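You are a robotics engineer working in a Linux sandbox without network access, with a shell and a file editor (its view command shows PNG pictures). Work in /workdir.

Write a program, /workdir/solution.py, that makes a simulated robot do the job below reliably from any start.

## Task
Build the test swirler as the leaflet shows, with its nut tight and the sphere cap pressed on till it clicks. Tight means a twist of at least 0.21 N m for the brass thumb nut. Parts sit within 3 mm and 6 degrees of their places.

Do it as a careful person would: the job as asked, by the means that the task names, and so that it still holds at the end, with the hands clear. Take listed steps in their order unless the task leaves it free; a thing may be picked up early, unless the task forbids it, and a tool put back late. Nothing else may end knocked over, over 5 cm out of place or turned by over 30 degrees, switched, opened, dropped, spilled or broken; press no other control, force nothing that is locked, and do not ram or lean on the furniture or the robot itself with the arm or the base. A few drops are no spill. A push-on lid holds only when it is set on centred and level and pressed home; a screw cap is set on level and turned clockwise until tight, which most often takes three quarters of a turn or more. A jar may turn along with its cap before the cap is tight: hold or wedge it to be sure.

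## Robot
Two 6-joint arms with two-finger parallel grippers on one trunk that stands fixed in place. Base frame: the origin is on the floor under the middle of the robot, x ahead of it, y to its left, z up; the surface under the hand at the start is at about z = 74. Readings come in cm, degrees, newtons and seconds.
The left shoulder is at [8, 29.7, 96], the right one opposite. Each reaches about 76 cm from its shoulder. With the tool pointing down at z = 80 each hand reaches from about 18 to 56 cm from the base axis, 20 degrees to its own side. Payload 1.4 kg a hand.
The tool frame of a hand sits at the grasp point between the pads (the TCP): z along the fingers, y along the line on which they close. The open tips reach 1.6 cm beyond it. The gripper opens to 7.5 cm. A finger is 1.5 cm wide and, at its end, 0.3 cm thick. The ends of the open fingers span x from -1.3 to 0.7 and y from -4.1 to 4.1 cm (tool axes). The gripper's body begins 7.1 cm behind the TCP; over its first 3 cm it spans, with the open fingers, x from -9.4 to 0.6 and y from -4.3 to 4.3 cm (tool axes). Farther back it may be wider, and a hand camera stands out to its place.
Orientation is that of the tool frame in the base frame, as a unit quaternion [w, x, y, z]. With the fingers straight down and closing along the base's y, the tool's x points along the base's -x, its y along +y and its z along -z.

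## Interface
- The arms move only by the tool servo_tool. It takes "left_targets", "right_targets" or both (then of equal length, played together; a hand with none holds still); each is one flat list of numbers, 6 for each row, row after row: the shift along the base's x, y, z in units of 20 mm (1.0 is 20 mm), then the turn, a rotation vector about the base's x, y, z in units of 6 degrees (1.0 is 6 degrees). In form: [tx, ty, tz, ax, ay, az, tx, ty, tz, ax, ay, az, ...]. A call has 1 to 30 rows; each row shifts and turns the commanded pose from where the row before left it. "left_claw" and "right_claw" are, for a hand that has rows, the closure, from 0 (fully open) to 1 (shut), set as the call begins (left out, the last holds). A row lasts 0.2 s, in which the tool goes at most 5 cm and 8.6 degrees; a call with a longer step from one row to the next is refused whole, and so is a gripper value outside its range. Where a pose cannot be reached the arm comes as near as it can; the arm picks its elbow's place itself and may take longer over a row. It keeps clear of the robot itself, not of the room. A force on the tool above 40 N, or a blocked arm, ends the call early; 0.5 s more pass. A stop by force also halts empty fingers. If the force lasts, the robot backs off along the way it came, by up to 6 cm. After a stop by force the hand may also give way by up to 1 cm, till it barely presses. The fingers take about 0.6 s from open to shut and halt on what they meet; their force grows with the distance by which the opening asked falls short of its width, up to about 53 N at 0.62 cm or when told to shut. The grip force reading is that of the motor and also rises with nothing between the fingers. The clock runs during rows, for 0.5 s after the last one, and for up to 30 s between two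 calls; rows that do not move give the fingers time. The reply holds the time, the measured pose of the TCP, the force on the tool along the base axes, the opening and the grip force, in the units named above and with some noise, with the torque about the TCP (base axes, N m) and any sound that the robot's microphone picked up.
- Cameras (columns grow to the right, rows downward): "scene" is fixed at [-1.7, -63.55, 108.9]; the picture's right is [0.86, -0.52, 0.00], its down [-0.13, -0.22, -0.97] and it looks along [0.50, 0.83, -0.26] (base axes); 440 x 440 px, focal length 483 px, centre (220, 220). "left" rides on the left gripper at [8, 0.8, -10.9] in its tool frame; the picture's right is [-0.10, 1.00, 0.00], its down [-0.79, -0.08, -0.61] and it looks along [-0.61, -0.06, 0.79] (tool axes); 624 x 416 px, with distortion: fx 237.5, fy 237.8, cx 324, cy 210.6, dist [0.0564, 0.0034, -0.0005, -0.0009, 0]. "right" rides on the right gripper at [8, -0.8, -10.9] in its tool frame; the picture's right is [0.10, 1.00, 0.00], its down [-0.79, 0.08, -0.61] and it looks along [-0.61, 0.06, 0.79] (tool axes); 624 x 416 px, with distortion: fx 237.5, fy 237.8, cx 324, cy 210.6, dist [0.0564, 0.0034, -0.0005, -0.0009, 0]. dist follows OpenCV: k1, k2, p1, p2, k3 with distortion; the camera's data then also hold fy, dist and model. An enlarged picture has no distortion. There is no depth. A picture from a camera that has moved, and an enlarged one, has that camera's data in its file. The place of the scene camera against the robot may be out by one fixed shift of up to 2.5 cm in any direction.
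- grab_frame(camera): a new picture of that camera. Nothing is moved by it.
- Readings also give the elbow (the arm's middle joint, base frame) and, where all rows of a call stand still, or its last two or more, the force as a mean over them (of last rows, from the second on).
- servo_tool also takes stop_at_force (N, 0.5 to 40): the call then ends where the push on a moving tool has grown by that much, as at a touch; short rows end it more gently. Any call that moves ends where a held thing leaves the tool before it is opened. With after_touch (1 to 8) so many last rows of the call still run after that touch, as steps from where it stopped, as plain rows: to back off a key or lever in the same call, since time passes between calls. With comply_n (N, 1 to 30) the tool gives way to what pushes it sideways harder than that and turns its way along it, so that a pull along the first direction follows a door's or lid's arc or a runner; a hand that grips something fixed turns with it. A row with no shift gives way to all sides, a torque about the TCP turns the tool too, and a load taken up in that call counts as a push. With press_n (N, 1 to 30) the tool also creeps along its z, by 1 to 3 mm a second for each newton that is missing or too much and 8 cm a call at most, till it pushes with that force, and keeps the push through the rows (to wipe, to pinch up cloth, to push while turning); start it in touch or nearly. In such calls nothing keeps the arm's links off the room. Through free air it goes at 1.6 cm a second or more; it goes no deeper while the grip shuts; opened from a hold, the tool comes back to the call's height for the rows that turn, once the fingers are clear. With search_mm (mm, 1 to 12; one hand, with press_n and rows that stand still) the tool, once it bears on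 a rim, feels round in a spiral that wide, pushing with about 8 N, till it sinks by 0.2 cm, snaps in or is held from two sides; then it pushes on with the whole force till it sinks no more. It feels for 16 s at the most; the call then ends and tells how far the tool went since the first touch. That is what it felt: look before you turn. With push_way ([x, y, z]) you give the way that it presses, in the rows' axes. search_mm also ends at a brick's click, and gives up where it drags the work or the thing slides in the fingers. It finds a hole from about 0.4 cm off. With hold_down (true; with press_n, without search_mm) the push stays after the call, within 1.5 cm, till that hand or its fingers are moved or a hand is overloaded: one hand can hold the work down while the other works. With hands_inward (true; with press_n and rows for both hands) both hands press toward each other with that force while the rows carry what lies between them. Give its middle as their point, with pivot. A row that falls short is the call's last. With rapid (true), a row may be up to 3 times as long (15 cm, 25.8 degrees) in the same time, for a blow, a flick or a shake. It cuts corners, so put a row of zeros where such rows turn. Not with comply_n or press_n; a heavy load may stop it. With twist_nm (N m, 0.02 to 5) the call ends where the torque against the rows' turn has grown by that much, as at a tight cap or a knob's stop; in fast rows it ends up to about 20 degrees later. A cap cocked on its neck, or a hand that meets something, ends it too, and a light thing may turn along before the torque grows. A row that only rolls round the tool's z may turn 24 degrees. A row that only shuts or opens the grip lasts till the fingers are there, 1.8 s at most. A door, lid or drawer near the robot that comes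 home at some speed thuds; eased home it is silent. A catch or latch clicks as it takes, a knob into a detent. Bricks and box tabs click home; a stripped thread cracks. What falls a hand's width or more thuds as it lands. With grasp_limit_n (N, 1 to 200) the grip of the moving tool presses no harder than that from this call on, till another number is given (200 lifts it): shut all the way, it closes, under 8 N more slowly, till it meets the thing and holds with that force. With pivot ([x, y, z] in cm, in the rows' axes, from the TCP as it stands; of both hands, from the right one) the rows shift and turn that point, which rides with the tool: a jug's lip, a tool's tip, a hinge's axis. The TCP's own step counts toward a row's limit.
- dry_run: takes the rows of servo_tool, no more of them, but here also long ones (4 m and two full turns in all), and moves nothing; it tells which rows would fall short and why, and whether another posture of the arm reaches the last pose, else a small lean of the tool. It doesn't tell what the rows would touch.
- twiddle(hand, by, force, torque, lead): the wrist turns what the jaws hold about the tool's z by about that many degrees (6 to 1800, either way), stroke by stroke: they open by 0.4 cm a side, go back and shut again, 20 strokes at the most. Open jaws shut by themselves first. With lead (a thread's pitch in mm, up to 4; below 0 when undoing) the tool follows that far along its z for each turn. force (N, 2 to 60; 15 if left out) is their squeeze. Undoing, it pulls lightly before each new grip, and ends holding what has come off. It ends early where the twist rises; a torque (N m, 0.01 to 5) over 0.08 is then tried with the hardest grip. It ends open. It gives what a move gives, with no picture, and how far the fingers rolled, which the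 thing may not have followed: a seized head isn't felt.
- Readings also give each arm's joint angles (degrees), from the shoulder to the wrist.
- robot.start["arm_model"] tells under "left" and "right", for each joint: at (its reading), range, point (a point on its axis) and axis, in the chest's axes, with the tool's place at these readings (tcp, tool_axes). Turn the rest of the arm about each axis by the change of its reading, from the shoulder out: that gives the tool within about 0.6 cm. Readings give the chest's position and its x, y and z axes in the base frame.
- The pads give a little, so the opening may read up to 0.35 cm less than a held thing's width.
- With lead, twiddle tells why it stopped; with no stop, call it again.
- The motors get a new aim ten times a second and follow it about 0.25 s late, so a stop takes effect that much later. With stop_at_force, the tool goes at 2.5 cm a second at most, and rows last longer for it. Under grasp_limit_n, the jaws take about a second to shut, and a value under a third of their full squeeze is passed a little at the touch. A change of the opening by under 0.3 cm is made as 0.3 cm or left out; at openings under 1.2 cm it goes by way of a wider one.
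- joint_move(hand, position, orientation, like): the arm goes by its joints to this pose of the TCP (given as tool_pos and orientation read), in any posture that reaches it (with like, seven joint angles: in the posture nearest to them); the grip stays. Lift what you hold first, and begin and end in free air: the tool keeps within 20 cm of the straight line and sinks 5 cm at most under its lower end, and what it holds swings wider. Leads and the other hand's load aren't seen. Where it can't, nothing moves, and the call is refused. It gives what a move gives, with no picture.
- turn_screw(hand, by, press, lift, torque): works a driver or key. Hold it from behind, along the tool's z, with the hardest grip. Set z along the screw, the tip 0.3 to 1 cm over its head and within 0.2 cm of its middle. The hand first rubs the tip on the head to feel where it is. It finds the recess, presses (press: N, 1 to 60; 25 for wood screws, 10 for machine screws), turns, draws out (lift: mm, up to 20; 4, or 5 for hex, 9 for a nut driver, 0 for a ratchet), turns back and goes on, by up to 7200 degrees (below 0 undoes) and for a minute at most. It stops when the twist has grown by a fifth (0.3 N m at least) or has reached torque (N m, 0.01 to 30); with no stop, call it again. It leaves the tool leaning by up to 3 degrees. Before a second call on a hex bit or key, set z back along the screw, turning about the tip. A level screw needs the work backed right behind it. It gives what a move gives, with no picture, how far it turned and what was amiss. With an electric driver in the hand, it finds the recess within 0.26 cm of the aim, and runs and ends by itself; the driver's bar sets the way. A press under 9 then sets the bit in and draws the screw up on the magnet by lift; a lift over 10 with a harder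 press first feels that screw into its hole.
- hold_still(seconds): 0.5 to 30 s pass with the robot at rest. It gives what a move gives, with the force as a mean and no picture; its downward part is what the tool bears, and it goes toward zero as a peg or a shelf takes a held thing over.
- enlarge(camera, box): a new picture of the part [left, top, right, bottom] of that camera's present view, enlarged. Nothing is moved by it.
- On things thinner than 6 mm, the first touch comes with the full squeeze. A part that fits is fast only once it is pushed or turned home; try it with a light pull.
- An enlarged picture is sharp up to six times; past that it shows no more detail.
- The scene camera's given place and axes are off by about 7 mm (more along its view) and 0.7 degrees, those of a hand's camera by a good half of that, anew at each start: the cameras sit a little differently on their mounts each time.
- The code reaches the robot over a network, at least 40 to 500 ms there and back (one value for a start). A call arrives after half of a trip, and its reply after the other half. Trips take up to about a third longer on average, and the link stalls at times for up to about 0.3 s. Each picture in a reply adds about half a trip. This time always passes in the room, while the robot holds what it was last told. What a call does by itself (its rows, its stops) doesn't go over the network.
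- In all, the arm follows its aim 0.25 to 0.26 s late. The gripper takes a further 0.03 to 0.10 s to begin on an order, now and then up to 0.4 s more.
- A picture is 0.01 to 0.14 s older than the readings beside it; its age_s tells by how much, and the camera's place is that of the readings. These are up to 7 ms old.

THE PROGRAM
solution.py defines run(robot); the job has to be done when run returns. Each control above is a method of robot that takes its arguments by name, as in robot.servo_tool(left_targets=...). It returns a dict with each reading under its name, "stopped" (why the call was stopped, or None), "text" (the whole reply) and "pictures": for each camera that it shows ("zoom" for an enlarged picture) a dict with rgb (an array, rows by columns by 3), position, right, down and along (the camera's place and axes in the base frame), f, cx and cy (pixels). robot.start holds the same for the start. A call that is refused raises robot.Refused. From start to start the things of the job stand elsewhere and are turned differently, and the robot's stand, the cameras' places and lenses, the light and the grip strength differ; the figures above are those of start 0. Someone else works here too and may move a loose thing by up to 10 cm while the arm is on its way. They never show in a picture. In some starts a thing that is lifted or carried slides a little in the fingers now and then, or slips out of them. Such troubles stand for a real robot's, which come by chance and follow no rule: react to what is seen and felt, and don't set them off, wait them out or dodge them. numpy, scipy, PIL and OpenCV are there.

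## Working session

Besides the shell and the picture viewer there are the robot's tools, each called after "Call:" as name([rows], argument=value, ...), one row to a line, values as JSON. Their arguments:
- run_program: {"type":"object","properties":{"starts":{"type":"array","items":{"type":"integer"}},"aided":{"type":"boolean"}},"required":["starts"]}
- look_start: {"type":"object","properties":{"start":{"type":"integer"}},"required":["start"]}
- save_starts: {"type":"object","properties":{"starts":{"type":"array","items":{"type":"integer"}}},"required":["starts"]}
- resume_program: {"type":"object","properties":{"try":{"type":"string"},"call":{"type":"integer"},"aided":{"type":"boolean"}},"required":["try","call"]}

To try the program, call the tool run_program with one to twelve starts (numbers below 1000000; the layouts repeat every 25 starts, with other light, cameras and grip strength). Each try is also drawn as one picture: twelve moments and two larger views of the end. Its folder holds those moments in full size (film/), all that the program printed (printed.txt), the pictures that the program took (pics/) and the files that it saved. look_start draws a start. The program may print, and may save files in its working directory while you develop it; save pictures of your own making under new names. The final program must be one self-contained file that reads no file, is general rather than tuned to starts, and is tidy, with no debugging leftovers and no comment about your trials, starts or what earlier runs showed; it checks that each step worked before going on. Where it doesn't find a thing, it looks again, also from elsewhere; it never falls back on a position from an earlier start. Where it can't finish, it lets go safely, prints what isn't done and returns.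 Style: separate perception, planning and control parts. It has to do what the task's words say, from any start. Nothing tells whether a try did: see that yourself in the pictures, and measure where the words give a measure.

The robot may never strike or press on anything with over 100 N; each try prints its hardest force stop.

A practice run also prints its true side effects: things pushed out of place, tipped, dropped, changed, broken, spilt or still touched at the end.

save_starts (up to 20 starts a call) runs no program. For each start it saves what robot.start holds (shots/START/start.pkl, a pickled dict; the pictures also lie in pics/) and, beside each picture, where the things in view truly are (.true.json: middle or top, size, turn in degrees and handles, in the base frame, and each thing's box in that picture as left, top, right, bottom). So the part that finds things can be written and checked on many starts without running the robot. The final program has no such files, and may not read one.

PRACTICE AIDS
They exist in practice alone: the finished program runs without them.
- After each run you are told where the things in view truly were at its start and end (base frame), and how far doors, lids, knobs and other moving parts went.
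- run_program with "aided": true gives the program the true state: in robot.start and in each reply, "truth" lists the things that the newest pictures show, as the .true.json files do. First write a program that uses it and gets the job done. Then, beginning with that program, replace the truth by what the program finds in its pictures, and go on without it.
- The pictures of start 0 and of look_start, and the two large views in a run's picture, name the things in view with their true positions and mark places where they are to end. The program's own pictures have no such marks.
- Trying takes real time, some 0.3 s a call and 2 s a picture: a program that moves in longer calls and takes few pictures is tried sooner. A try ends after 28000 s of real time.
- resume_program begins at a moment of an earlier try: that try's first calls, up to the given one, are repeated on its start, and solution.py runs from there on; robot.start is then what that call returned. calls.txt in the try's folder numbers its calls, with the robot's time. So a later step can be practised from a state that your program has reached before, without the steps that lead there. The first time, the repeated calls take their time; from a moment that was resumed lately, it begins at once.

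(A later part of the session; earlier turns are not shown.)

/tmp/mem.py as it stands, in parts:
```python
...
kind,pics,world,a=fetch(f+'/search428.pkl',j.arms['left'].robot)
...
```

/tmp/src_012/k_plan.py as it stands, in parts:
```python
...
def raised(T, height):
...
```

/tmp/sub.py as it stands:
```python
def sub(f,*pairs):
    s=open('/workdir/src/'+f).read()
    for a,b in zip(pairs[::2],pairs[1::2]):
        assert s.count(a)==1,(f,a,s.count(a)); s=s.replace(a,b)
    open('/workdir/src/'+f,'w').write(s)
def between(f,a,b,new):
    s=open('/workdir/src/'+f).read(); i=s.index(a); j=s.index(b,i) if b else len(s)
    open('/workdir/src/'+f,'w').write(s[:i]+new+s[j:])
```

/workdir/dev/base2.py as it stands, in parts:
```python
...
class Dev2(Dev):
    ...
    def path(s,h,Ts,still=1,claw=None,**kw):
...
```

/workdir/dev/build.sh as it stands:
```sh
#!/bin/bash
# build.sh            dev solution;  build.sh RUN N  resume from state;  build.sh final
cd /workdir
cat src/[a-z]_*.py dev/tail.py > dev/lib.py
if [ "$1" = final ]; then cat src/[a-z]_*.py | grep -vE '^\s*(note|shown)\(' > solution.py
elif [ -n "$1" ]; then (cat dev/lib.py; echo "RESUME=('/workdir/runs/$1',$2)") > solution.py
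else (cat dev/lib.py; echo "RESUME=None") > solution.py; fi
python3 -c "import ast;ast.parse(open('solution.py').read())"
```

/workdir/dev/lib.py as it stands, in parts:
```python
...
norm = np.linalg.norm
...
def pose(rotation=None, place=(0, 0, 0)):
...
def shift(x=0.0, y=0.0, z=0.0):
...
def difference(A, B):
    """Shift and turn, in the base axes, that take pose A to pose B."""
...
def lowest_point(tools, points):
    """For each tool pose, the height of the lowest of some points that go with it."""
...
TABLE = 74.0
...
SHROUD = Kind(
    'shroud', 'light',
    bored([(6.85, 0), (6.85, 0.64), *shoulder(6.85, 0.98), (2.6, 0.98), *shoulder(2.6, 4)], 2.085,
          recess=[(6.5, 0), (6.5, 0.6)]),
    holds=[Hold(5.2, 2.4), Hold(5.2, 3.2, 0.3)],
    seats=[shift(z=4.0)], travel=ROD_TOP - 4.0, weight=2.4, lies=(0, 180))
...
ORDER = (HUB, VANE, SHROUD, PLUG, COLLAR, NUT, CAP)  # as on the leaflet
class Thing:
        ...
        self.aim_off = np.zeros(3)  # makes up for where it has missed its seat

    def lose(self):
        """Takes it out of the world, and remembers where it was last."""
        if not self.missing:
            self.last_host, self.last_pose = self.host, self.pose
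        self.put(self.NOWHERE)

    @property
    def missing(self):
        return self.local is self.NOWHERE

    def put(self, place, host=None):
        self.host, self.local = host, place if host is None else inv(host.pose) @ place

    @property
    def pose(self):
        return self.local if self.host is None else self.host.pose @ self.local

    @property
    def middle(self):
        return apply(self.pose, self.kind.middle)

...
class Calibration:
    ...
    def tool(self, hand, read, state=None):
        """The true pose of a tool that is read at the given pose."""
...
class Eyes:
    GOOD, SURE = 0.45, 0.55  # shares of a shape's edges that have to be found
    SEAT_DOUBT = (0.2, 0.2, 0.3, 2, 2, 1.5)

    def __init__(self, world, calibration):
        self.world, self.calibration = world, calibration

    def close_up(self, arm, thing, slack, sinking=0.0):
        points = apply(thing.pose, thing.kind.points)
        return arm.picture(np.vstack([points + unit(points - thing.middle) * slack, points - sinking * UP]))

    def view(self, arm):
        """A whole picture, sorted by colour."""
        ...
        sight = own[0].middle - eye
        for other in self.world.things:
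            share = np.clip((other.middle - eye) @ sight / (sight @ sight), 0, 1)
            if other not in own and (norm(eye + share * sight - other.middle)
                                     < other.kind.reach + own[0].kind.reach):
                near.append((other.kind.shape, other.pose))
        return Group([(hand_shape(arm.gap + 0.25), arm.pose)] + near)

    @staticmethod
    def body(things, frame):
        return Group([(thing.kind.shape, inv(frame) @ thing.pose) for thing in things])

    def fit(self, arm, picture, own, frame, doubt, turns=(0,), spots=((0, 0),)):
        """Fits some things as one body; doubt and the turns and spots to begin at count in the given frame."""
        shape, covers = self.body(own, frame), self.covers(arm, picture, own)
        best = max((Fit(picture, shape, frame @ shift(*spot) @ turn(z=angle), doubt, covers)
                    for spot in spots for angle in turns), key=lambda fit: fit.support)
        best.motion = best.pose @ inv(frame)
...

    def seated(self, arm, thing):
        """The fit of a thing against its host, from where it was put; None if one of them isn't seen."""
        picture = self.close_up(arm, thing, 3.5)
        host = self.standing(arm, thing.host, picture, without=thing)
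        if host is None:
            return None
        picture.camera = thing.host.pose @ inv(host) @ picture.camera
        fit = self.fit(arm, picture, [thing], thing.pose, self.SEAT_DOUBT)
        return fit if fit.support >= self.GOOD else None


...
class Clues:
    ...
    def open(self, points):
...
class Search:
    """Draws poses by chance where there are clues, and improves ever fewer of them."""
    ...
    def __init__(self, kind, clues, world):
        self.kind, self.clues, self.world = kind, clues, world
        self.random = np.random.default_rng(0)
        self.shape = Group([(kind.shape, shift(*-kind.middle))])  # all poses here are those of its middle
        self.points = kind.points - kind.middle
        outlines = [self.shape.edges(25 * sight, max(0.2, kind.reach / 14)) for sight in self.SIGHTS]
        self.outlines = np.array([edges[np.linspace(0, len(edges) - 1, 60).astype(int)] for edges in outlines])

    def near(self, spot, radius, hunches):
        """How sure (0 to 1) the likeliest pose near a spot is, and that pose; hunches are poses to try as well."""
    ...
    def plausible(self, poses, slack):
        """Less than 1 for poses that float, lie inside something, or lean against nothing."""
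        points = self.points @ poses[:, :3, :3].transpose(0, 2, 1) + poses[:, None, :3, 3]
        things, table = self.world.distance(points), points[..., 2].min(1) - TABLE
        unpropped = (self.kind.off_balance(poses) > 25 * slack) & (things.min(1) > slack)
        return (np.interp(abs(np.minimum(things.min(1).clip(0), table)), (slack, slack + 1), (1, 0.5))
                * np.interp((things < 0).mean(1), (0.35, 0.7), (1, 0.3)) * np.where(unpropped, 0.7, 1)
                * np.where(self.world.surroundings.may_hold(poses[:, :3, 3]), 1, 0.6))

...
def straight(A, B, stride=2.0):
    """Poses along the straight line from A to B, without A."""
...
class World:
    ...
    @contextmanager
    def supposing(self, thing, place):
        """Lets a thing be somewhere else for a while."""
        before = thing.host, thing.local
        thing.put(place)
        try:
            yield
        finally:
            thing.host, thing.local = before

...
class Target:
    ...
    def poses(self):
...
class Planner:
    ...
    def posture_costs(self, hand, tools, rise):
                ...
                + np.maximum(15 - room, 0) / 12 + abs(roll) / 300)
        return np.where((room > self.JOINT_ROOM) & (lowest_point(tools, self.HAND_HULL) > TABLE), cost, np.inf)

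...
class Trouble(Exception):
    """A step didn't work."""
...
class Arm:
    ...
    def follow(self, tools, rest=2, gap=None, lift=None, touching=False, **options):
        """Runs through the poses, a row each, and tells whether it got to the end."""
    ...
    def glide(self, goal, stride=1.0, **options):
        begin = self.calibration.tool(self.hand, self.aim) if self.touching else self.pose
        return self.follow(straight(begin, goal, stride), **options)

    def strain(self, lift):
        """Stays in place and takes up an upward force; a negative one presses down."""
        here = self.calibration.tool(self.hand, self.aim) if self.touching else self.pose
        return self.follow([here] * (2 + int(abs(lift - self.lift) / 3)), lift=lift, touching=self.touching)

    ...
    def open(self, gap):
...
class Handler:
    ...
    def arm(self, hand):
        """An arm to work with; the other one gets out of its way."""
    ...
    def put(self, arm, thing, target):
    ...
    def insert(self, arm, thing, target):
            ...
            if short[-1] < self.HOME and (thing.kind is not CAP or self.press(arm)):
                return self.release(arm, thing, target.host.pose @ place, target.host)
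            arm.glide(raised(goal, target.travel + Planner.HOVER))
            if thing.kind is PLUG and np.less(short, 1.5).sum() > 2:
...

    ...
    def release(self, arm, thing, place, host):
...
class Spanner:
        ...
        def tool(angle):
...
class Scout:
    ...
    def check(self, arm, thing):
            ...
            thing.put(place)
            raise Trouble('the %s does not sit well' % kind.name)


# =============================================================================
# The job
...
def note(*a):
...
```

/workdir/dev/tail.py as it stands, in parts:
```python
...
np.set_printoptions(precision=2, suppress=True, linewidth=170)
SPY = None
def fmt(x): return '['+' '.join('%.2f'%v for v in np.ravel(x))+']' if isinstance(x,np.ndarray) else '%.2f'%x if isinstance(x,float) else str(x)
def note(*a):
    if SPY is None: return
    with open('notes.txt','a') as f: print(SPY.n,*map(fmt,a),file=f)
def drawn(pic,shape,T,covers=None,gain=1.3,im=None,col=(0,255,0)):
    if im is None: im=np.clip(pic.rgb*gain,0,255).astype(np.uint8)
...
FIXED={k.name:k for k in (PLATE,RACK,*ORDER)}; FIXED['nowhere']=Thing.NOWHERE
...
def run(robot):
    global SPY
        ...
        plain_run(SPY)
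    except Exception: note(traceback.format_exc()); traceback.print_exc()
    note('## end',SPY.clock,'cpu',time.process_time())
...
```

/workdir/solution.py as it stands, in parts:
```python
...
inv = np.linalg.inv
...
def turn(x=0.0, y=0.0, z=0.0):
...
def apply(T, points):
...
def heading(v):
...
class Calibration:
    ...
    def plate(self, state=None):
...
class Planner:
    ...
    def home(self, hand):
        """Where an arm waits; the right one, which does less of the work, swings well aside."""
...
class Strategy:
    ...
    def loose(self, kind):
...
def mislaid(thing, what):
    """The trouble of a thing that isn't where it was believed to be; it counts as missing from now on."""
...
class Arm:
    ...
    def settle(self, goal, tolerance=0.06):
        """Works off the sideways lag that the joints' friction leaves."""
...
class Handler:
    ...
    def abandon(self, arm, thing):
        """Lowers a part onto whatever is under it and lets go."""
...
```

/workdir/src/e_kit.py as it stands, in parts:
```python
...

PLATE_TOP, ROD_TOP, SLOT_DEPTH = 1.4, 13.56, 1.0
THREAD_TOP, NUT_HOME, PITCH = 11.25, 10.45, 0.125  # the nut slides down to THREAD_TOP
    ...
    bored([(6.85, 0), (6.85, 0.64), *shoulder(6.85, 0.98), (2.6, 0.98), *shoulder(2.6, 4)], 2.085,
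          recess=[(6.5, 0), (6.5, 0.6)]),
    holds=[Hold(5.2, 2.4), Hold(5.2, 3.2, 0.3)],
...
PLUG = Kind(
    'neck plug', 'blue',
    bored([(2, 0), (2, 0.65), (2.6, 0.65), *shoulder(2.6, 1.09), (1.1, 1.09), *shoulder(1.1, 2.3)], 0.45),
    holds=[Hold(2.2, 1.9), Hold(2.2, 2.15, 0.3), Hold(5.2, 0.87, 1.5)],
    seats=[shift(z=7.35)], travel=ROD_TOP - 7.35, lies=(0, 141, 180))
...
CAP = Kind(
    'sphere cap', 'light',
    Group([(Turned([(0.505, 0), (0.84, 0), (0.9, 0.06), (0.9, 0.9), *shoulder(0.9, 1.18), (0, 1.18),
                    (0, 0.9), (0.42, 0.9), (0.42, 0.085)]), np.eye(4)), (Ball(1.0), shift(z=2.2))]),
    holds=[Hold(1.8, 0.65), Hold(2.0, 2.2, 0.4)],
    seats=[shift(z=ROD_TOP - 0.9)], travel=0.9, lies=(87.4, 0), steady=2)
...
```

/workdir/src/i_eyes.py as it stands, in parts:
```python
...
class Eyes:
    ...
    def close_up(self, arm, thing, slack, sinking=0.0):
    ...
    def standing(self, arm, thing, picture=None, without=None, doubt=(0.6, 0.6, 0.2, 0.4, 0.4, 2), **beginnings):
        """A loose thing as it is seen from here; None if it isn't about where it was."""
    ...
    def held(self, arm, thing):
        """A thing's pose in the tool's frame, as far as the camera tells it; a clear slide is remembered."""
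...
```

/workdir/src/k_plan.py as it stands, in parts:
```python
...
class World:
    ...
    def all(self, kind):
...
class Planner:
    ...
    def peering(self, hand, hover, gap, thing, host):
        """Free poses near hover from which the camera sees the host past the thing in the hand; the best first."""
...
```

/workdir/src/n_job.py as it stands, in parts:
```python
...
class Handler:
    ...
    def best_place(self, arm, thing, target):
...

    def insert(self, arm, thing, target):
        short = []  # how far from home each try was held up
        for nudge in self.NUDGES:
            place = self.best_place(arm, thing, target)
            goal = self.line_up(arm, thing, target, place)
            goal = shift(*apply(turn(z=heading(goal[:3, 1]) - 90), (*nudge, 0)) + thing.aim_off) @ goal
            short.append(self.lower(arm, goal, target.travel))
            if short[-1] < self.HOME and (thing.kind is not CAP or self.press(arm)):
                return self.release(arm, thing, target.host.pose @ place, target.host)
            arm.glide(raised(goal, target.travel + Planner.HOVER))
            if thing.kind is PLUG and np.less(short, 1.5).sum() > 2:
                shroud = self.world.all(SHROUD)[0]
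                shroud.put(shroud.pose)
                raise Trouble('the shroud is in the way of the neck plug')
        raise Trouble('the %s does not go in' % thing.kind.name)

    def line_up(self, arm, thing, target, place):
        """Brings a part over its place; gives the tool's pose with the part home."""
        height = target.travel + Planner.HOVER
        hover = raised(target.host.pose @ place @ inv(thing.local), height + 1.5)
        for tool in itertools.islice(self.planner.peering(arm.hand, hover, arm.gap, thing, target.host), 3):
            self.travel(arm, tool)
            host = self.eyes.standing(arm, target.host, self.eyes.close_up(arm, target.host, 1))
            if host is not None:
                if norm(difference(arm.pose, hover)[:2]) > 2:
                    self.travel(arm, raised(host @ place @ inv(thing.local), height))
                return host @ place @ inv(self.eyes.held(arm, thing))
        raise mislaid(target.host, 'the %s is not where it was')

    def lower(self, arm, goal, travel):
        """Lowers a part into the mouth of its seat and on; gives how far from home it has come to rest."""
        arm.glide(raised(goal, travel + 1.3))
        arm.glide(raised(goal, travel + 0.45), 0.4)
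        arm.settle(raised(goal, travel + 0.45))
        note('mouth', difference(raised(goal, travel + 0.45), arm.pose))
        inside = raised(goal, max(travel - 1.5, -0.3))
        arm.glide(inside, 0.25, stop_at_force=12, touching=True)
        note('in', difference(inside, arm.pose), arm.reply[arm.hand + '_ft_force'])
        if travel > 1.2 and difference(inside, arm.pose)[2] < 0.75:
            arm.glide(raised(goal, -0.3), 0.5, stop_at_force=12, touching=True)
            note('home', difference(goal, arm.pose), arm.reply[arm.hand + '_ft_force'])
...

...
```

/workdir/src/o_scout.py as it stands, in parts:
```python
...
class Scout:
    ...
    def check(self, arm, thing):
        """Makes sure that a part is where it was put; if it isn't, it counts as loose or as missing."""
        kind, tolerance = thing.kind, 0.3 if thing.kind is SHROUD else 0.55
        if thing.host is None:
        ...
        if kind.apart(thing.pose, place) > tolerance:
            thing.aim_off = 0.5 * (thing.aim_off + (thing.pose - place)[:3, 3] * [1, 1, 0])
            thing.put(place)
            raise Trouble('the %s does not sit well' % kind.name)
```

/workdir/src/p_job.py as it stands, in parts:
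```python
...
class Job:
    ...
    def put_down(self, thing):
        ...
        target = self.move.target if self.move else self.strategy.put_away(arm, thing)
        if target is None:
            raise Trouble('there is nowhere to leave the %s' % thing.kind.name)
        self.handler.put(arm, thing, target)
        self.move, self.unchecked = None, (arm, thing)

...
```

```bash
cd /workdir && python3 - <<'E'
import sys; sys.path.insert(0,'/tmp')
from sub import *
sub('k_plan.py',
'''    def supposing(self, thing, place):
        """Lets a thing be somewhere else for a while."""
        before = thing.host, thing.local
        thing.put(place)
''','''    def supposing(self, thing, place, host=None):
        """Lets a thing be somewhere else for a while."""
        before = thing.host, thing.local
        thing.put(place, host)
''',
"(lowest_point(tools, self.HAND_HULL) > TABLE), cost","(lowest_point(tools, self.HAND_HULL) > TABLE - 0.4), cost")
sub('i_eyes.py',
'''    SEAT_DOUBT = (0.2, 0.2, 0.3, 2, 2, 1.5)
''','''    SEAT_DOUBT = (0.2, 0.2, 0.3, 2, 2, 1.5)
    PLAY_DOUBT = (0.2, 0.2, 0.01, 0.3, 0.3, 1.5)  # of a part that is known to be down
''',
"def seated(self, arm, thing):","def seated(self, arm, thing, doubt=SEAT_DOUBT):",
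"thing.pose, self.SEAT_DOUBT)","thing.pose, doubt)")
sub('m_control.py',
'''    @property
    def gap(self):''','''    @property
    def meant(self):
        """Where the tool would be if it touched nothing."""
        return self.calibration.tool(self.hand, self.aim) if self.touching else self.pose

    @property
    def gap(self):''',
'''        begin = self.calibration.tool(self.hand, self.aim) if self.touching else self.pose
        return self.follow(straight(begin, goal, stride), **options)
''','''        return self.follow(straight(self.meant, goal, stride), **options)
''',
'''        here = self.calibration.tool(self.hand, self.aim) if self.touching else self.pose
        return self.follow([here] * ''','''        return self.follow([self.meant] * ''')
sub('n_job.py',
'''                return self.release(arm, thing, target.host.pose @ place, target.host)
''','''                if thing.kind is SHROUD:
                    self.centre(arm, thing, target.host, place)
                return self.release(arm, thing, target.host.pose @ place, target.host)
''',
'''    @staticmethod
    def press(arm):''','''    def centre(self, arm, thing, host, place):
        """Slides a part that has play in its seat to the middle."""
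        arm.strain(0)
        for _ in range(5):
            with self.world.supposing(thing, host.pose @ place, host):
                fit = self.eyes.seated(arm, thing, Eyes.PLAY_DOUBT)
            miss = difference(fit.guess, fit.pose)[:2] if fit else np.zeros(2)
            note('* centring', miss, arm.pose[:3, 3], arm.reply[arm.hand + '_ft_force'])
            if norm(miss) < 0.07:
                return
            arm.glide(shift(*-miss) @ arm.meant, 0.2, touching=True)

    @staticmethod
    def press(arm):''')
sub('o_scout.py',
'''            raise Trouble('the %s does not sit well' % kind.name)
''','''            raise Trouble('the %s does not sit well' % kind.name)
        if kind is SHROUD:
            thing.put(shift(*(place - thing.pose)[:2, 3]) @ thing.pose, thing.host)
''')
sub('i_search.py',
"self.points = kind.points - kind.middle","self.points = self.random.permutation(kind.points - kind.middle)",
'''        points = self.points @ poses[:, :3, :3].transpose(0, 2, 1) + poses[:, None, :3, 3]
''','''        points = self.points[:10 ** 6 // len(poses)] @ poses[:, :3, :3].transpose(0, 2, 1) + poses[:, None, :3, 3]
''')
E
dev/build.sh; python3 - <<'E'
import sys; sys.path.insert(0,'/workdir/dev')
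import resource
print(resource.getrusage(0).ru_maxrss/1e3)
from lib import *
print(resource.getrusage(0).ru_maxrss/1e3,[(k.name,len(k.points)) for k in ORDER])
E
cat > /tmp/mem2.py <<'E'
exec(open('/tmp/mem.py').read().split("t=time.time()")[0])
import tracemalloc; tracemalloc.start()
def wrapm(name):
    f=getattr(Search,name)
    def g(*a,**k):
        tracemalloc.reset_peak(); t=time.time(); r=f(*a,**k); print(name,'%.0f MB %.1f s'%(tracemalloc.get_traced_memory()[1]/1e6,time.time()-t)); return r
    setattr(Search,name,g)
for n in ('__init__','first_draw','best','improved'): wrapm(n)
t=time.time(); print(Search(kind,clues,world).near(*a)[0],time.time()-t)
print(resource.getrusage(0).ru_maxrss/1e3)
E
python3 /tmp/mem2.py
```

```text
10.68
96.98 [('hub', 279), ('vane', 25), ('shroud', 644), ('neck plug', 215), ('collar', 96), ('nut', 120), ('sphere cap', 192)]
289.168
342.932
__init__ 11 MB 2.2 s
first_draw 114 MB 1.9 s
best 83 MB 0.5 s
improved 22 MB 1.0 s
improved 21 MB 1.0 s
best 66 MB 0.3 s
improved 14 MB 0.6 s
improved 14 MB 0.6 s
best 26 MB 0.1 s
improved 12 MB 0.5 s
improved 12 MB 0.6 s
best 10 MB 0.0 s
improved 92 MB 0.3 s
improved 92 MB 0.3 s
best 5 MB 0.0 s
0.8057049865652581 35.879424810409546
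398.34
```

```bash
cd /workdir && python3 - <<'E'
import sys; sys.path.insert(0,'/tmp')
from sub import *
sub('p_job.py',
'''        if target is None:
            raise Trouble('there is nowhere to leave the %s' % thing.kind.name)
        self.handler.put(arm, thing, target)
''','''        if target:
            self.handler.put(arm, thing, target)
        else:
            self.handler.abandon(arm, thing)
''')
s=open('dev/tail.py').read()
s=s.replace("    if SPY is None: return\n    note('## clock'","    if SPY is None: return\n    if UNTIL and job.explored and not job.unchecked and not job.strategy.loose(FIXED[UNTIL]): raise Enough()\n    note('## clock'")
s=s.replace("SPY = None\n","SPY = None\nUNTIL = None\nclass Enough(BaseException): pass\n",1)
s=s.replace("    except Exception: note(traceback","    except Enough: pass\n    except Exception: note(traceback")
open('dev/tail.py','w').write(s)
E
rm -f /tmp/pre_*.pkl; dev/build.sh 027_start54 370; echo "UNTIL='neck plug'" >> solution.py; (nohup python3 dev/stray.py 5 24 vane > /tmp/stray5.txt 2>&1 &)
```

```text
(no output)
```

Call:
resume_program(try="027_start54", call=370)

```text
start 54: the program ran to its end; ended at 838 s after 62 calls; force stops 0; side effects: none; picture: runs/028_start54/film.png
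truly, at the start (base frame, cm): swirler back plate middle [51.2, 10.0, 80.8], turned -155.0 degrees; swirler vane middle [47.7, 40.1, 76.5], turned -108.0 degrees; swirler vane middle [45.6, 33.6, 76.5], turned -108.0 degrees; swirler vane middle [51.3, 38.9, 76.5], turned -108.0 degrees; swirler vane middle [49.2, 32.4, 76.5], turned -108.0 degrees; swirler vane middle [54.9, 37.7, 76.5], turned -108.0 degrees; swirler vane middle [52.8, 31.2, 76.5], turned -108.0 degrees; swirler vane middle [58.5, 36.5, 76.5], turned -108.0 degrees; swirler vane middle [56.4, 30.0, 76.5], turned -108.0 degrees; swirler vane middle [62.1, 35.3, 76.5], turned -108.0 degrees; swirler hub middle [34.4, 39.3, 76.7], turned 6.0 degrees; swirler shroud middle [49.4, -16.1, 76.0], turned 52.0 degrees; neck plug middle [33.8, 3.6, 75.1], turned -165.0 degrees; clamp collar middle [28.7, 16.5, 74.4], turned -171.0 degrees; brass thumb nut middle [35.8, 21.4, 74.7], turned 154.0 degrees; sphere cap middle [35.2, -25.0, 75.0], turned 97.0 degrees
truly, at the end (base frame, cm): swirler back plate middle [44.1, 14.6, 80.8], turned -3.0 degrees; swirler vane middle [39.6, 13.2, 76.5], turned 47.0 degrees; swirler vane middle [45.2, 19.2, 76.5], turned -72.0 degrees; swirler vane middle [41.9, 18.7, 76.5], turned -32.0 degrees; swirler vane middle [39.8, 16.3, 76.5], turned 7.0 degrees; swirler vane middle [47.8, 17.4, 76.5], turned 68.0 degrees; swirler vane middle [48.8, 14.3, 76.5], turned 28.0 degrees; swirler vane middle [47.6, 11.4, 76.5], turned 168.0 degrees; swirler hub middle [44.1, 14.6, 78.1], turned -123.0 degrees; swirler shroud middle [44.2, 14.6, 80.0], turned 73.0 degrees; neck plug middle [44.2, 14.5, 82.6], turned -70.0 degrees; clamp collar middle [28.7, 16.5, 74.4], turned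 -171.0 degrees; brass thumb nut middle [35.8, 21.4, 74.7], turned 154.0 degrees; sphere cap middle [35.2, -25.0, 75.0], turned 97.0 degrees; vane holder middle [53.8, 34.5, 74.7], turned -108.0 degrees; locating dowel middle [39.1, -38.5, 77.2], turned -90.0 degrees
```

```bash
cd /workdir && grep -vE 'route|clock|options' runs/028_start54/notes.txt | cut -c1-140 | sed -n '5,60p'; cat /tmp/stray5.txt | cut -c1-250
```

```text
379   peering 0.42 [-2.00 3.46 0.00]
381   fit back plate 0.57 1413 [0.29 0.08 0.07 0.03 0.08 0.18]
383   fit held shroud 0.60 1079 [0.07 -0.06 0.04 -0.13 -0.04 -0.00]
389 mouth [-0.02 -0.02 -0.17 0.04 0.17 0.07]
390 in [0.18 -0.09 0.12 -0.19 -0.30 0.01] [-0.4, 0.4, -2.5]
391 home [0.12 -0.11 -0.05 -0.19 -0.29 0.01] [-1.8, 0.8, 2.6]
393   fit back plate 0.53 448 [-0.13 -0.06 -0.04 0.10 -0.24 0.42]
393   fit shroud 0.63 751 [0.28 -0.13 0.02 -0.14 0.17 -0.00]
393 * centring [0.31 -0.01] [43.37 13.87 80.97] [-1.7, 0.7, 4.7]
395   fit back plate 0.53 443 [-0.01 0.01 -0.02 0.11 -0.23 -0.13]
395   fit shroud 0.62 755 [0.28 -0.12 0.02 -0.18 0.18 -0.00]
395 * centring [0.30 -0.01] [43.36 13.88 80.98] [-0.2, 0.6, 2.0]
397   fit back plate 0.52 440 [-0.06 -0.08 -0.00 0.15 -0.12 0.06]
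397   fit shroud 0.60 756 [0.27 -0.11 0.03 -0.31 0.01 0.00]
397 * centring [0.30 -0.00] [43.29 13.81 81.01] [-0.1, -0.4, 1.3]
399   fit back plate 0.51 444 [0.01 -0.04 -0.01 0.02 -0.18 -0.07]
399   fit shroud 0.47 752 [0.29 -0.09 0.02 0.08 -0.35 0.00]
399 * centring [0.30 0.02] [43.24 13.79 81.04] [1.5, -0.2, 0.7]
401   fit back plate 0.50 458 [-0.04 -0.03 -0.03 -0.05 -0.11 -0.27]
401   fit shroud 0.43 757 [0.16 -0.17 0.02 -0.23 -0.25 0.00]
401 * centring [0.00 0.00] [43.09 13.71 81.08] [0.9, 1.1, 1.8]
403 seated False
405   fit back plate 0.60 356 [0.06 0.25 0.15 0.03 -0.05 0.81]
405   fit shroud 0.58 852 [0.18 -0.12 -0.14 0.08 -0.12 -0.00]
407   fit back plate 0.63 370 [0.09 -0.08 -0.07 0.03 -0.05 -0.56]
407   fit shroud 0.73 949 [0.14 -0.08 0.06 -0.19 0.29 -0.00]
410   fit back plate 0.59 546 [-0.04 -0.18 0.08 0.17 -0.42 -0.38]
410   fit shroud 0.73 802 [0.16 -0.07 -0.04 0.01 0.47 -0.00]
412   fit back plate 0.61 527 [0.05 0.23 0.02 -0.16 -0.32 0.35]
412   fit shroud 0.69 855 [0.14 -0.12 -0.04 0.18 0.29 -0.00]
412 * checked 4 [0.18 -0.03 -0.04 -0.07 0.23 -0.00] 0.22
412 == neck plug [33.03 2.61 75.15] left cost 0.40 w 2.20 lean 0.00 0.00 to back plate
415   fit neck plug 0.67 652 [0.18 0.12 0.12 -0.30 0.04 -0.00]
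420 shut neck plug 2.05 2.20 [-0.04 0.10 -0.17] [-0.00 0.06 -0.18 0.10 0.05 0.05]
421 lifted [-0.13 0.16 2.89 0.29 0.37 -0.11] [0.1, -0.5, -1.3]
421   peering 0.45 [0.00 0.00 0.00]
423   fit back plate 0.62 1202 [-0.12 -0.11 0.05 0.06 -0.00 -0.77]
424   fit held neck plug 0.63 790 [0.03 -0.00 -0.02 -0.23 0.02 -0.00]
427 mouth [0.01 -0.02 -0.03 -0.15 0.01 -0.16]
428 in [0.05 -0.04 0.16 -0.22 -0.40 -0.27] [-0.1, -0.6, -0.5]
429 home [0.06 -0.05 0.06 -0.18 -0.50 -0.16] [0.4, -0.4, -0.5]
432   fit back plate 0.64 518 [-0.08 -0.01 0.04 0.21 0.32 0.52]
432   fit neck plug 0.69 373 [-0.02 -0.11 0.00 -0.11 -0.01 -0.00]
432 seated [-0.02 -0.11 0.00 -0.11 -0.01 -0.00]
432 ## end 838.10 cpu 20.07
OK  33 L90 [53. 29. 76.] d20 vanL1.9 w3.6 0/0>(30,-0 L90) 31s | vanL3.8 w3.6 48/42>P 16s
OK  4 L90 [42. 29. 74.] d14 vanL0.9 w3.6 0/0>(29,9 L90) 15s | vanL3.4 w3.6 48/42>P
OK  3 L90 [44. 32. 76.] d16 vanL1.9 w3.6 0/0>(35,26 L90) 33s | vanL4.3 w3.6 48/42>P 18s
OK  33 L90 [41. 15. 76.] d6 vanL1.8 w3.6 0/0>(30,-8 L90) 26s | vanL3.0 w3.6 48/42>P
BAD 4 L90 [47. 34. 76.] d20 vanL1.2 w3.6 25/25>R 29s | vanL0.6 w0.5 0/0>P 30s | vanL1.9 w3.6 42/42>R 29s | plaL1.0 w0.8 0/0>(44,13 L0) 31s | vanL0.3 w0.5 0/0>P 29s | NO MOVE vane
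OK  6 L90 [39. 20. 74.] d16 vanL0.8 w3.6 0/0>(31,-10 L90) 15s | vanL2.9 w3.6 48/42>P
OK  10 L90 [48. 32. 76.] d17 vanL2.5 w4.2 0/0>(40,36 L90) 35s | vanL3.4 w3.6 48/42>P
```

```bash
cd /workdir && python3 - <<'E'
import sys; sys.path.insert(0,'/tmp')
from sub import *
sub('k_plan.py',
'''    def supposing(self, thing, place, host=None):''','''    def supposing(self, thing, place):''','''        thing.put(place, host)
        try:''','''        thing.put(place)
        try:''')
sub('i_eyes.py',
'''    PLAY_DOUBT = (0.2, 0.2, 0.01, 0.3, 0.3, 1.5)  # of a part that is known to be down
''','',
"def seated(self, arm, thing, doubt=SEAT_DOUBT):","def seated(self, arm, thing):",
"thing.pose, doubt)\n        return fit if","thing.pose, self.SEAT_DOUBT)\n        return fit if")
between('n_job.py','    def insert(self','    def lower(self','''    def insert(self, arm, thing, target):
        short = []  # how far from home each try was held up
        for nudge in self.NUDGES:
            place = self.best_place(arm, thing, target)
            goal, travel = self.line_up(arm, thing, target, place)
            goal = shift(*apply(turn(z=heading(goal[:3, 1]) - 90), (*nudge, 0)) + thing.aim_off) @ goal
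            short.append(self.lower(arm, goal, travel))
            if short[-1] < self.HOME and (thing.kind is not CAP or self.press(arm)):
                return self.release(arm, thing, target.host.pose @ place, target.host)
            arm.glide(raised(goal, target.travel + Planner.HOVER))
            if thing.kind is PLUG and np.less(short, 1.5).sum() > 1:
                shroud = self.world.all(SHROUD)[0]
                shroud.unseat(shroud.pose, self.world.plate.middle)
                raise Trouble('the shroud is in the way of the neck plug')
        raise Trouble('the %s does not go in' % thing.kind.name)

    def line_up(self, arm, thing, target, place):
        """Brings a part over its place; gives the tool's pose with the part home, and the guided way left."""
        height = target.travel + Planner.HOVER
        hover = raised(target.host.pose @ place @ inv(thing.local), height + 1.5)
        for tool in itertools.islice(self.planner.peering(arm.hand, hover, arm.gap, thing, target.host), 3):
            self.travel(arm, tool)
            goal = self.sight(arm, thing, target.host, place)
            if goal is not None:
                break
        else:
            raise mislaid(target.host, 'the %s is not where it was')
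        if norm(difference(arm.pose, hover)[:2]) > 2:
            self.travel(arm, raised(goal, height))
        if thing.kind is not SHROUD:
            return goal, target.travel
        arm.glide(raised(goal, height))  # wide on the rod, the shroud is aimed anew just over the vanes
        if not arm.glide(raised(goal, SKIRT + Planner.HOVER), 0.5, stop_at_force=12):
            return goal, target.travel
        closer = self.sight(arm, thing, target.host, place)
        note('* closer', closer is not None and difference(goal, closer))
        return goal if closer is None else closer, SKIRT

    def sight(self, arm, thing, host, place):
        """The tool's pose with the part at a place in the host, as both are seen; None if the host isn't."""
        seen = self.eyes.standing(arm, host, self.eyes.close_up(arm, host, 1))
        return None if seen is None else seen @ place @ inv(self.eyes.held(arm, thing))

''')
between('n_job.py','    def centre(self','    @staticmethod\n    def press','')
sub('e_kit.py',
"PLATE_TOP, ROD_TOP, SLOT_DEPTH = 1.4, 13.56, 1.0","PLATE_TOP, ROD_TOP, SLOT_DEPTH, SKIRT = 1.4, 13.56, 1.0, 0.6",
"recess=[(6.5, 0), (6.5, 0.6)]","recess=[(6.5, 0), (6.5, SKIRT)]",
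'''    @property
    def missing(self):''','''    def unseat(self, place, seat):
        """Lets it count as loose at a place beside the middle of its seat, and has it aimed better next time."""
        self.put(place)
        self.aim_off = 0.6 * (self.aim_off + (seat - self.middle) * [1, 1, 0])

    @property
    def missing(self):''')
sub('o_scout.py',
'''            thing.aim_off = 0.5 * (thing.aim_off + (thing.pose - place)[:3, 3] * [1, 1, 0])
            thing.put(place)
''','''            thing.unseat(place, thing.middle)
''',"0.3 if thing.kind is SHROUD else 0.55","0.36 if thing.kind is SHROUD else 0.55")
E
dev/build.sh 027_start54 370; echo "UNTIL='neck plug'" >> solution.py
```

```text
(no output)
```

Call:
resume_program(try="027_start54", call=370)

```text
start 54: the program ran to its end; ended at 954 s after 114 calls; force stops 0; side effects: none; picture: runs/029_start54/film.png
truly, at the start (base frame, cm): swirler back plate middle [51.2, 10.0, 80.8], turned -155.0 degrees; swirler vane middle [47.7, 40.1, 76.5], turned -108.0 degrees; swirler vane middle [45.6, 33.6, 76.5], turned -108.0 degrees; swirler vane middle [51.3, 38.9, 76.5], turned -108.0 degrees; swirler vane middle [49.2, 32.4, 76.5], turned -108.0 degrees; swirler vane middle [54.9, 37.7, 76.5], turned -108.0 degrees; swirler vane middle [52.8, 31.2, 76.5], turned -108.0 degrees; swirler vane middle [58.5, 36.5, 76.5], turned -108.0 degrees; swirler vane middle [56.4, 30.0, 76.5], turned -108.0 degrees; swirler vane middle [62.1, 35.3, 76.5], turned -108.0 degrees; swirler hub middle [34.4, 39.3, 76.7], turned 6.0 degrees; swirler shroud middle [49.4, -16.1, 76.0], turned 52.0 degrees; neck plug middle [33.8, 3.6, 75.1], turned -165.0 degrees; clamp collar middle [28.7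, 16.5, 74.4], turned -171.0 degrees; brass thumb nut middle [35.8, 21.4, 74.7], turned 154.0 degrees; sphere cap middle [35.2, -25.0, 75.0], turned 97.0 degrees
truly, at the end (base frame, cm): swirler back plate middle [44.1, 14.6, 80.8], turned -3.0 degrees; swirler vane middle [39.6, 13.2, 76.5], turned 48.0 degrees; swirler vane middle [45.2, 19.2, 76.5], turned -73.0 degrees; swirler vane middle [41.6, 10.6, 76.5], turned 87.0 degrees; swirler vane middle [42.0, 18.7, 76.5], turned -32.0 degrees; swirler vane middle [44.7, 9.9, 76.5], turned 128.0 degrees; swirler vane middle [39.8, 16.4, 76.5], turned 8.0 degrees; swirler vane middle [47.8, 17.4, 76.5], turned 68.0 degrees; swirler vane middle [48.8, 14.4, 76.5], turned 27.0 degrees; swirler vane middle [47.5, 11.4, 76.5], turned 167.0 degrees; swirler hub middle [44.1, 14.6, 78.1], turned -123.0 degrees; swirler shroud middle [44.3, 14.5, 80.0], turned 74.0 degrees; neck plug middle [44.2, 14.5, 82.6], turned -145.0 degrees; clamp collar middle [28.7, 16.5, 74.4], turned -171.0 degrees; sphere cap middle [35.2, -25.0, 75.0], turned 97.0 degrees; vane holder middle [53.8, 34.5, 74.7], turned -108.0 degrees
Trouble: the shroud is in the way of the neck plug
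```

```bash
cd /workdir && grep -vE 'route|clock|options' runs/029_start54/notes.txt | cut -c1-140 | sed -n '5,60p'; tail -n +8 /tmp/stray5.txt | cut -c1-250
```

```text
379   peering 0.42 [-3.46 2.00 0.00]
381   fit back plate 0.56 1260 [0.31 0.10 0.07 -0.02 0.17 0.09]
382   fit held shroud 0.61 1085 [-0.02 -0.02 0.02 -0.03 0.06 0.00]
386   fit back plate 0.58 497 [-0.15 -0.16 -0.00 -0.04 0.05 0.28]
387   fit held shroud 0.60 1066 [-0.02 -0.02 0.02 0.00 0.05 0.00]
387 * closer [-0.16 -0.16 -0.08 -0.05 -0.12 0.28]
389 mouth [-0.05 -0.01 -0.02 -0.23 -0.09 0.02]
390 in [0.17 -0.02 0.34 -0.19 -0.36 0.05] [0.3, -0.3, 0.9]
393 seated False
395   fit back plate 0.63 334 [-0.07 0.05 -0.02 0.08 0.19 -0.54]
395   fit shroud 0.68 950 [0.11 -0.17 0.06 -0.00 -0.26 -0.00]
397   fit back plate 0.65 516 [0.12 0.15 -0.09 -0.13 -0.22 0.49]
397   fit shroud 0.73 881 [0.11 -0.18 0.01 0.11 0.18 0.00]
399   fit back plate 0.62 503 [-0.04 -0.14 0.02 0.03 -0.30 0.03]
399   fit shroud 0.72 916 [0.14 -0.19 -0.02 -0.01 0.16 -0.00]
401   fit back plate 0.62 263 [-0.22 0.06 -0.16 0.11 0.10 0.00]
401   fit shroud 0.73 634 [0.13 -0.11 0.22 0.26 -0.06 -0.00]
401 * checked 4 [0.17 -0.11 0.07 0.07 0.05 -0.00] 0.22
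401 == neck plug [33.03 2.61 75.15] left cost 0.40 w 2.20 lean 0.00 0.00 to back plate
404   fit neck plug 0.69 650 [0.19 0.14 0.10 -0.32 0.05 0.00]
408 shut neck plug 2.05 2.20 [0.01 0.04 -0.00] [0.05 0.02 -0.02 -0.02 -0.26 -0.10]
409 lifted [-0.19 0.16 2.82 0.34 0.47 -0.00] [-0.7, 0.5, -1.8]
409   peering 0.45 [0.00 0.00 0.00]
411   fit back plate 0.64 1178 [0.13 -0.10 0.05 0.03 -0.01 0.02]
412   fit held neck plug 0.62 803 [0.04 0.00 -0.01 -0.09 0.24 0.00]
415 mouth [-0.02 0.03 0.16 0.03 -0.16 -0.11]
416 in [0.05 -0.05 0.31 0.07 -0.27 -0.00] [-0.4, -0.6, -0.2]
417 home [0.04 -0.05 0.56 0.07 -0.27 -0.00] [1.7, 0.3, 3.9]
418   peering 0.45 [0.00 0.00 0.00]
420   fit back plate 0.64 1181 [-0.01 -0.06 0.05 0.05 -0.04 -0.32]
421   fit held neck plug 0.61 803 [0.04 0.00 -0.01 -0.08 0.25 0.00]
423 mouth [0.01 -0.05 0.46 -0.05 -0.28 -0.05]
424 in [-0.02 0.06 -0.02 -0.05 -0.28 0.10] [0.4, 0.2, -0.3]
425 home [-0.02 0.01 0.55 -0.05 -0.28 0.06] [0.2, 1.0, 4.2]
426 !! TROUBLE the shroud is in the way of the neck plug
429 down [-0.10 0.04 0.15 0.09 0.10 -0.21] [-0.5, 0.7, 2.1]
432   fit neck plug 0.65 646 [-0.10 0.06 0.16 -0.36 0.04 0.00]
432 == shroud [43.87 13.30 80.00] left cost 1.33 w 5.20 lean 25.00 25.00 to back plate
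435   fit shroud 0.71 863 [0.10 0.21 0.04 0.05 -0.14 -0.00]
439 shut shroud 5.13 5.20 [0.07 0.05 -0.05] [0.04 0.04 -0.09 -0.09 -0.06 0.04]
441 lifted [-0.35 0.07 10.39 0.58 1.17 -0.17] [0.1, -0.5, -2.2]
441   peering 0.40 [3.50 6.06 0.00]
443   fit back plate 0.54 1197 [0.17 0.15 -0.04 -0.05 -0.14 -0.03]
444   fit held shroud 0.69 1034 [-0.01 -0.02 -0.01 -0.15 -0.11 -0.00]
448   fit back plate 0.63 309 [-0.07 -0.06 -0.02 0.20 0.15 0.32]
449   fit held shroud 0.72 1017 [-0.02 -0.02 -0.00 -0.17 -0.11 -0.00]
449 * closer [-0.03 -0.10 0.02 0.27 0.29 0.32]
452 mouth [0.03 -0.01 -0.03 0.10 0.00 -0.08]
453 in [0.24 -0.12 0.36 -0.31 -0.39 0.20] [0.3, -0.3, -1.2]
456 seated False
458   fit back plate 0.63 388 [-0.06 -0.02 0.00 0.06 -0.01 -0.28]
458   fit shroud 0.68 942 [0.16 -0.13 0.02 0.07 -0.06 -0.00]
460   fit back plate 0.63 455 [0.13 0.14 -0.02 -0.04 -0.24 0.25]
460   fit shroud 0.73 956 [0.16 -0.15 0.01 -0.09 0.15 -0.00]
462   fit back plate 0.65 513 [-0.12 -0.16 -0.00 -0.08 -0.21 0.13]
462   fit shroud 0.71 874 [0.16 -0.16 -0.01 0.06 0.14 -0.00]
BAD 4 L90 [48. 34. 76.] d21 vanL2.0 w0.5 15/15>P 30s | vanL0.8 w3.6 15/15>R 33s | vanL0.6 w0.5 0/0>P 31s | vanL1.9 w3.6 42/42>R 30s | plaL1.0 w0.8 0/0>(44,13 L0) 31s | vanL0.3 w0.5 0/0>P 28s | NO MOVE vane
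OK  10 L90 [51. 26. 76.] d13 vanL2.1 w4.2 0/0>(33,-8 L90) 44s | vanL4.2 w3.6 48/42>P 17s
BAD 7 L90 [50. 26. 76.] d21 vanL1.8 w3.6 0/0>P 26s | NO MOVE vane
```

```bash
cd /workdir && python3 - <<'E'
import sys; sys.path.insert(0,'/tmp')
from sub import *
between('n_job.py','    def insert(self','    def lower(self','''    def insert(self, arm, thing, target):
        short = []  # how far from home each try was held up
        for nudge in self.NUDGES:
            place = self.best_place(arm, thing, target)
            goal = self.line_up(arm, thing, target, place)
            if thing.kind is SHROUD:
                short.append(self.ease_down(arm, thing, target.host, place, goal))
            else:
                goal = shift(*apply(turn(z=heading(goal[:3, 1]) - 90), (*nudge, 0))) @ goal
                short.append(self.lower(arm, goal, target.travel))
            if short[-1] < self.HOME and (thing.kind is not CAP or self.press(arm)):
                return self.release(arm, thing, target.host.pose @ place, target.host)
            arm.glide(raised(goal, target.travel + Planner.HOVER))
            if thing.kind is PLUG and np.less(short, 1.5).sum() > 1:
                shroud = self.world.all(SHROUD)[0]
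                shroud.unseat(shroud.pose, self.world.plate.middle)
                raise Trouble('the shroud is in the way of the neck plug')
        raise Trouble('the %s does not go in' % thing.kind.name)

    def line_up(self, arm, thing, target, place):
        """Brings a part over its place; gives the tool's pose with the part home."""
        height = target.travel + Planner.HOVER
        hover = raised(target.host.pose @ place @ inv(thing.local), height + 1.5)
        for tool in itertools.islice(self.planner.peering(arm.hand, hover, arm.gap, thing, target.host), 3):
            self.travel(arm, tool)
            goal = self.sight(arm, thing, target.host, place)
            if goal is not None:
                if norm(difference(arm.pose, hover)[:2]) > 2:
                    self.travel(arm, raised(goal, height))
                return goal
        raise mislaid(target.host, 'the %s is not where it was')

    def sight(self, arm, thing, host, place):
        """The tool's pose with the part at a place in the host, as both are seen; None if the host isn't."""
        seen = self.eyes.standing(arm, host, self.eyes.close_up(arm, host, 1))
        return None if seen is None else shift(*thing.aim_off) @ seen @ place @ inv(self.eyes.held(arm, thing))

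    def ease_down(self, arm, thing, host, place, goal):
        """Like lower, for the shroud: nothing centres it, so it is aimed anew just over the vanes."""
        arm.glide(raised(goal, thing.kind.travel + 0.5))
        if arm.glide(raised(goal, SKIRT + Planner.HOVER), 0.5, stop_at_force=12):
            closer = self.sight(arm, thing, host, place)
            note('* closer', closer is not None and difference(goal, closer))
            goal = goal if closer is None else closer
            for height in (SKIRT + 0.5, SKIRT, 0.2):
                arm.glide(raised(goal, height), 0.3)
                note('eased', difference(goal, arm.pose))
            arm.settle(raised(goal, 0.2), 0.05)
            note('eased', difference(goal, arm.pose))
        return difference(goal, arm.pose)[2] - 0.1

''')
sub('n_job.py','''            arm.strain(0)
        arm.open(arm.gap + Planner.LETTING_GO + 0.2)
''','''            arm.strain(0)
        note('letting go', difference(place, thing.pose))
        arm.open(arm.gap + Planner.LETTING_GO + 0.2)
''')
E
dev/build.sh 027_start54 370; echo "UNTIL='neck plug'" >> solution.py
```

```text
(no output)
```

Call:
resume_program(try="027_start54", call=370)

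```text
start 54: the program ran to its end; ended at 826 s after 54 calls; force stops 0; side effects: none; picture: runs/030_start54/film.png
truly, at the start (base frame, cm): swirler back plate middle [51.2, 10.0, 80.8], turned -155.0 degrees; swirler vane middle [47.7, 40.1, 76.5], turned -108.0 degrees; swirler vane middle [45.6, 33.6, 76.5], turned -108.0 degrees; swirler vane middle [51.3, 38.9, 76.5], turned -108.0 degrees; swirler vane middle [49.2, 32.4, 76.5], turned -108.0 degrees; swirler vane middle [54.9, 37.7, 76.5], turned -108.0 degrees; swirler vane middle [52.8, 31.2, 76.5], turned -108.0 degrees; swirler vane middle [58.5, 36.5, 76.5], turned -108.0 degrees; swirler vane middle [56.4, 30.0, 76.5], turned -108.0 degrees; swirler vane middle [62.1, 35.3, 76.5], turned -108.0 degrees; swirler hub middle [34.4, 39.3, 76.7], turned 6.0 degrees; swirler shroud middle [49.4, -16.1, 76.0], turned 52.0 degrees; neck plug middle [33.8, 3.6, 75.1], turned -165.0 degrees; clamp collar middle [28.7, 16.5, 74.4], turned -171.0 degrees; brass thumb nut middle [35.8, 21.4, 74.7], turned 154.0 degrees; sphere cap middle [35.2, -25.0, 75.0], turned 97.0 degrees
truly, at the end (base frame, cm): swirler back plate middle [44.1, 14.6, 80.8], turned -3.0 degrees; swirler vane middle [39.6, 13.2, 76.5], turned 48.0 degrees; swirler vane middle [45.2, 19.2, 76.5], turned -73.0 degrees; swirler vane middle [41.6, 10.6, 76.5], turned 87.0 degrees; swirler vane middle [41.9, 18.7, 76.5], turned -32.0 degrees; swirler vane middle [44.7, 9.9, 76.5], turned 127.0 degrees; swirler vane middle [39.8, 16.4, 76.5], turned 7.0 degrees; swirler vane middle [47.8, 17.4, 76.5], turned 68.0 degrees; swirler vane middle [48.8, 14.3, 76.5], turned 28.0 degrees; swirler vane middle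 [47.6, 11.4, 76.5], turned 168.0 degrees; swirler hub middle [44.1, 14.6, 78.1], turned -123.0 degrees; swirler shroud middle [44.1, 14.6, 80.0], turned 73.0 degrees; neck plug middle [44.2, 14.5, 82.5], turned -68.0 degrees; clamp collar middle [28.7, 16.5, 74.4], turned -171.0 degrees; brass thumb nut middle [35.8, 21.4, 74.7], turned 154.0 degrees; sphere cap middle [35.2, -25.0, 75.0], turned 97.0 degrees
```

```bash
cd /workdir && grep -E 'closer|eased|letting|checked| in | home |TROU' runs/030_start54/notes.txt | cut -c1-140; tail -n +11 /tmp/stray5.txt | cut -c1-250
```

```text
387 * closer [-0.13 -0.17 -0.07 -0.09 -0.05 0.14]
388 eased [0.14 0.01 1.02 0.14 0.07 0.15]
389 eased [0.09 -0.04 0.63 0.14 0.07 0.15]
390 eased [0.01 -0.05 0.23 0.10 -0.08 0.13]
394 eased [-0.05 0.06 0.04 0.18 -0.21 0.18]
395 letting go [0.01 0.18 -0.01 0.04 -0.44 0.40]
405 * checked 4 [0.01 0.04 0.01 0.08 0.04 -0.00] 0.071938
420 in [-0.01 -0.05 0.43 -0.02 -0.65 -0.01] [0.2, -0.2, 0.4]
421 home [0.01 -0.04 0.27 -0.02 -0.65 0.09] [-0.1, 0.5, -0.9]
421 letting go [0.02 -0.03 0.35 0.17 -0.68 0.09]
OK  33 L90 [48. 26. 76.] d19 vanL1.9 w3.6 0/0>(30,0 L90) 33s | vanL3.8 w3.6 48/42>P 16s
OK  33 L90 [52. 26. 76.] d18 vanL3.2 w4.2 15/15>(31,-4 L90) 51s | vanL3.0 w3.6 48/42>P
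```

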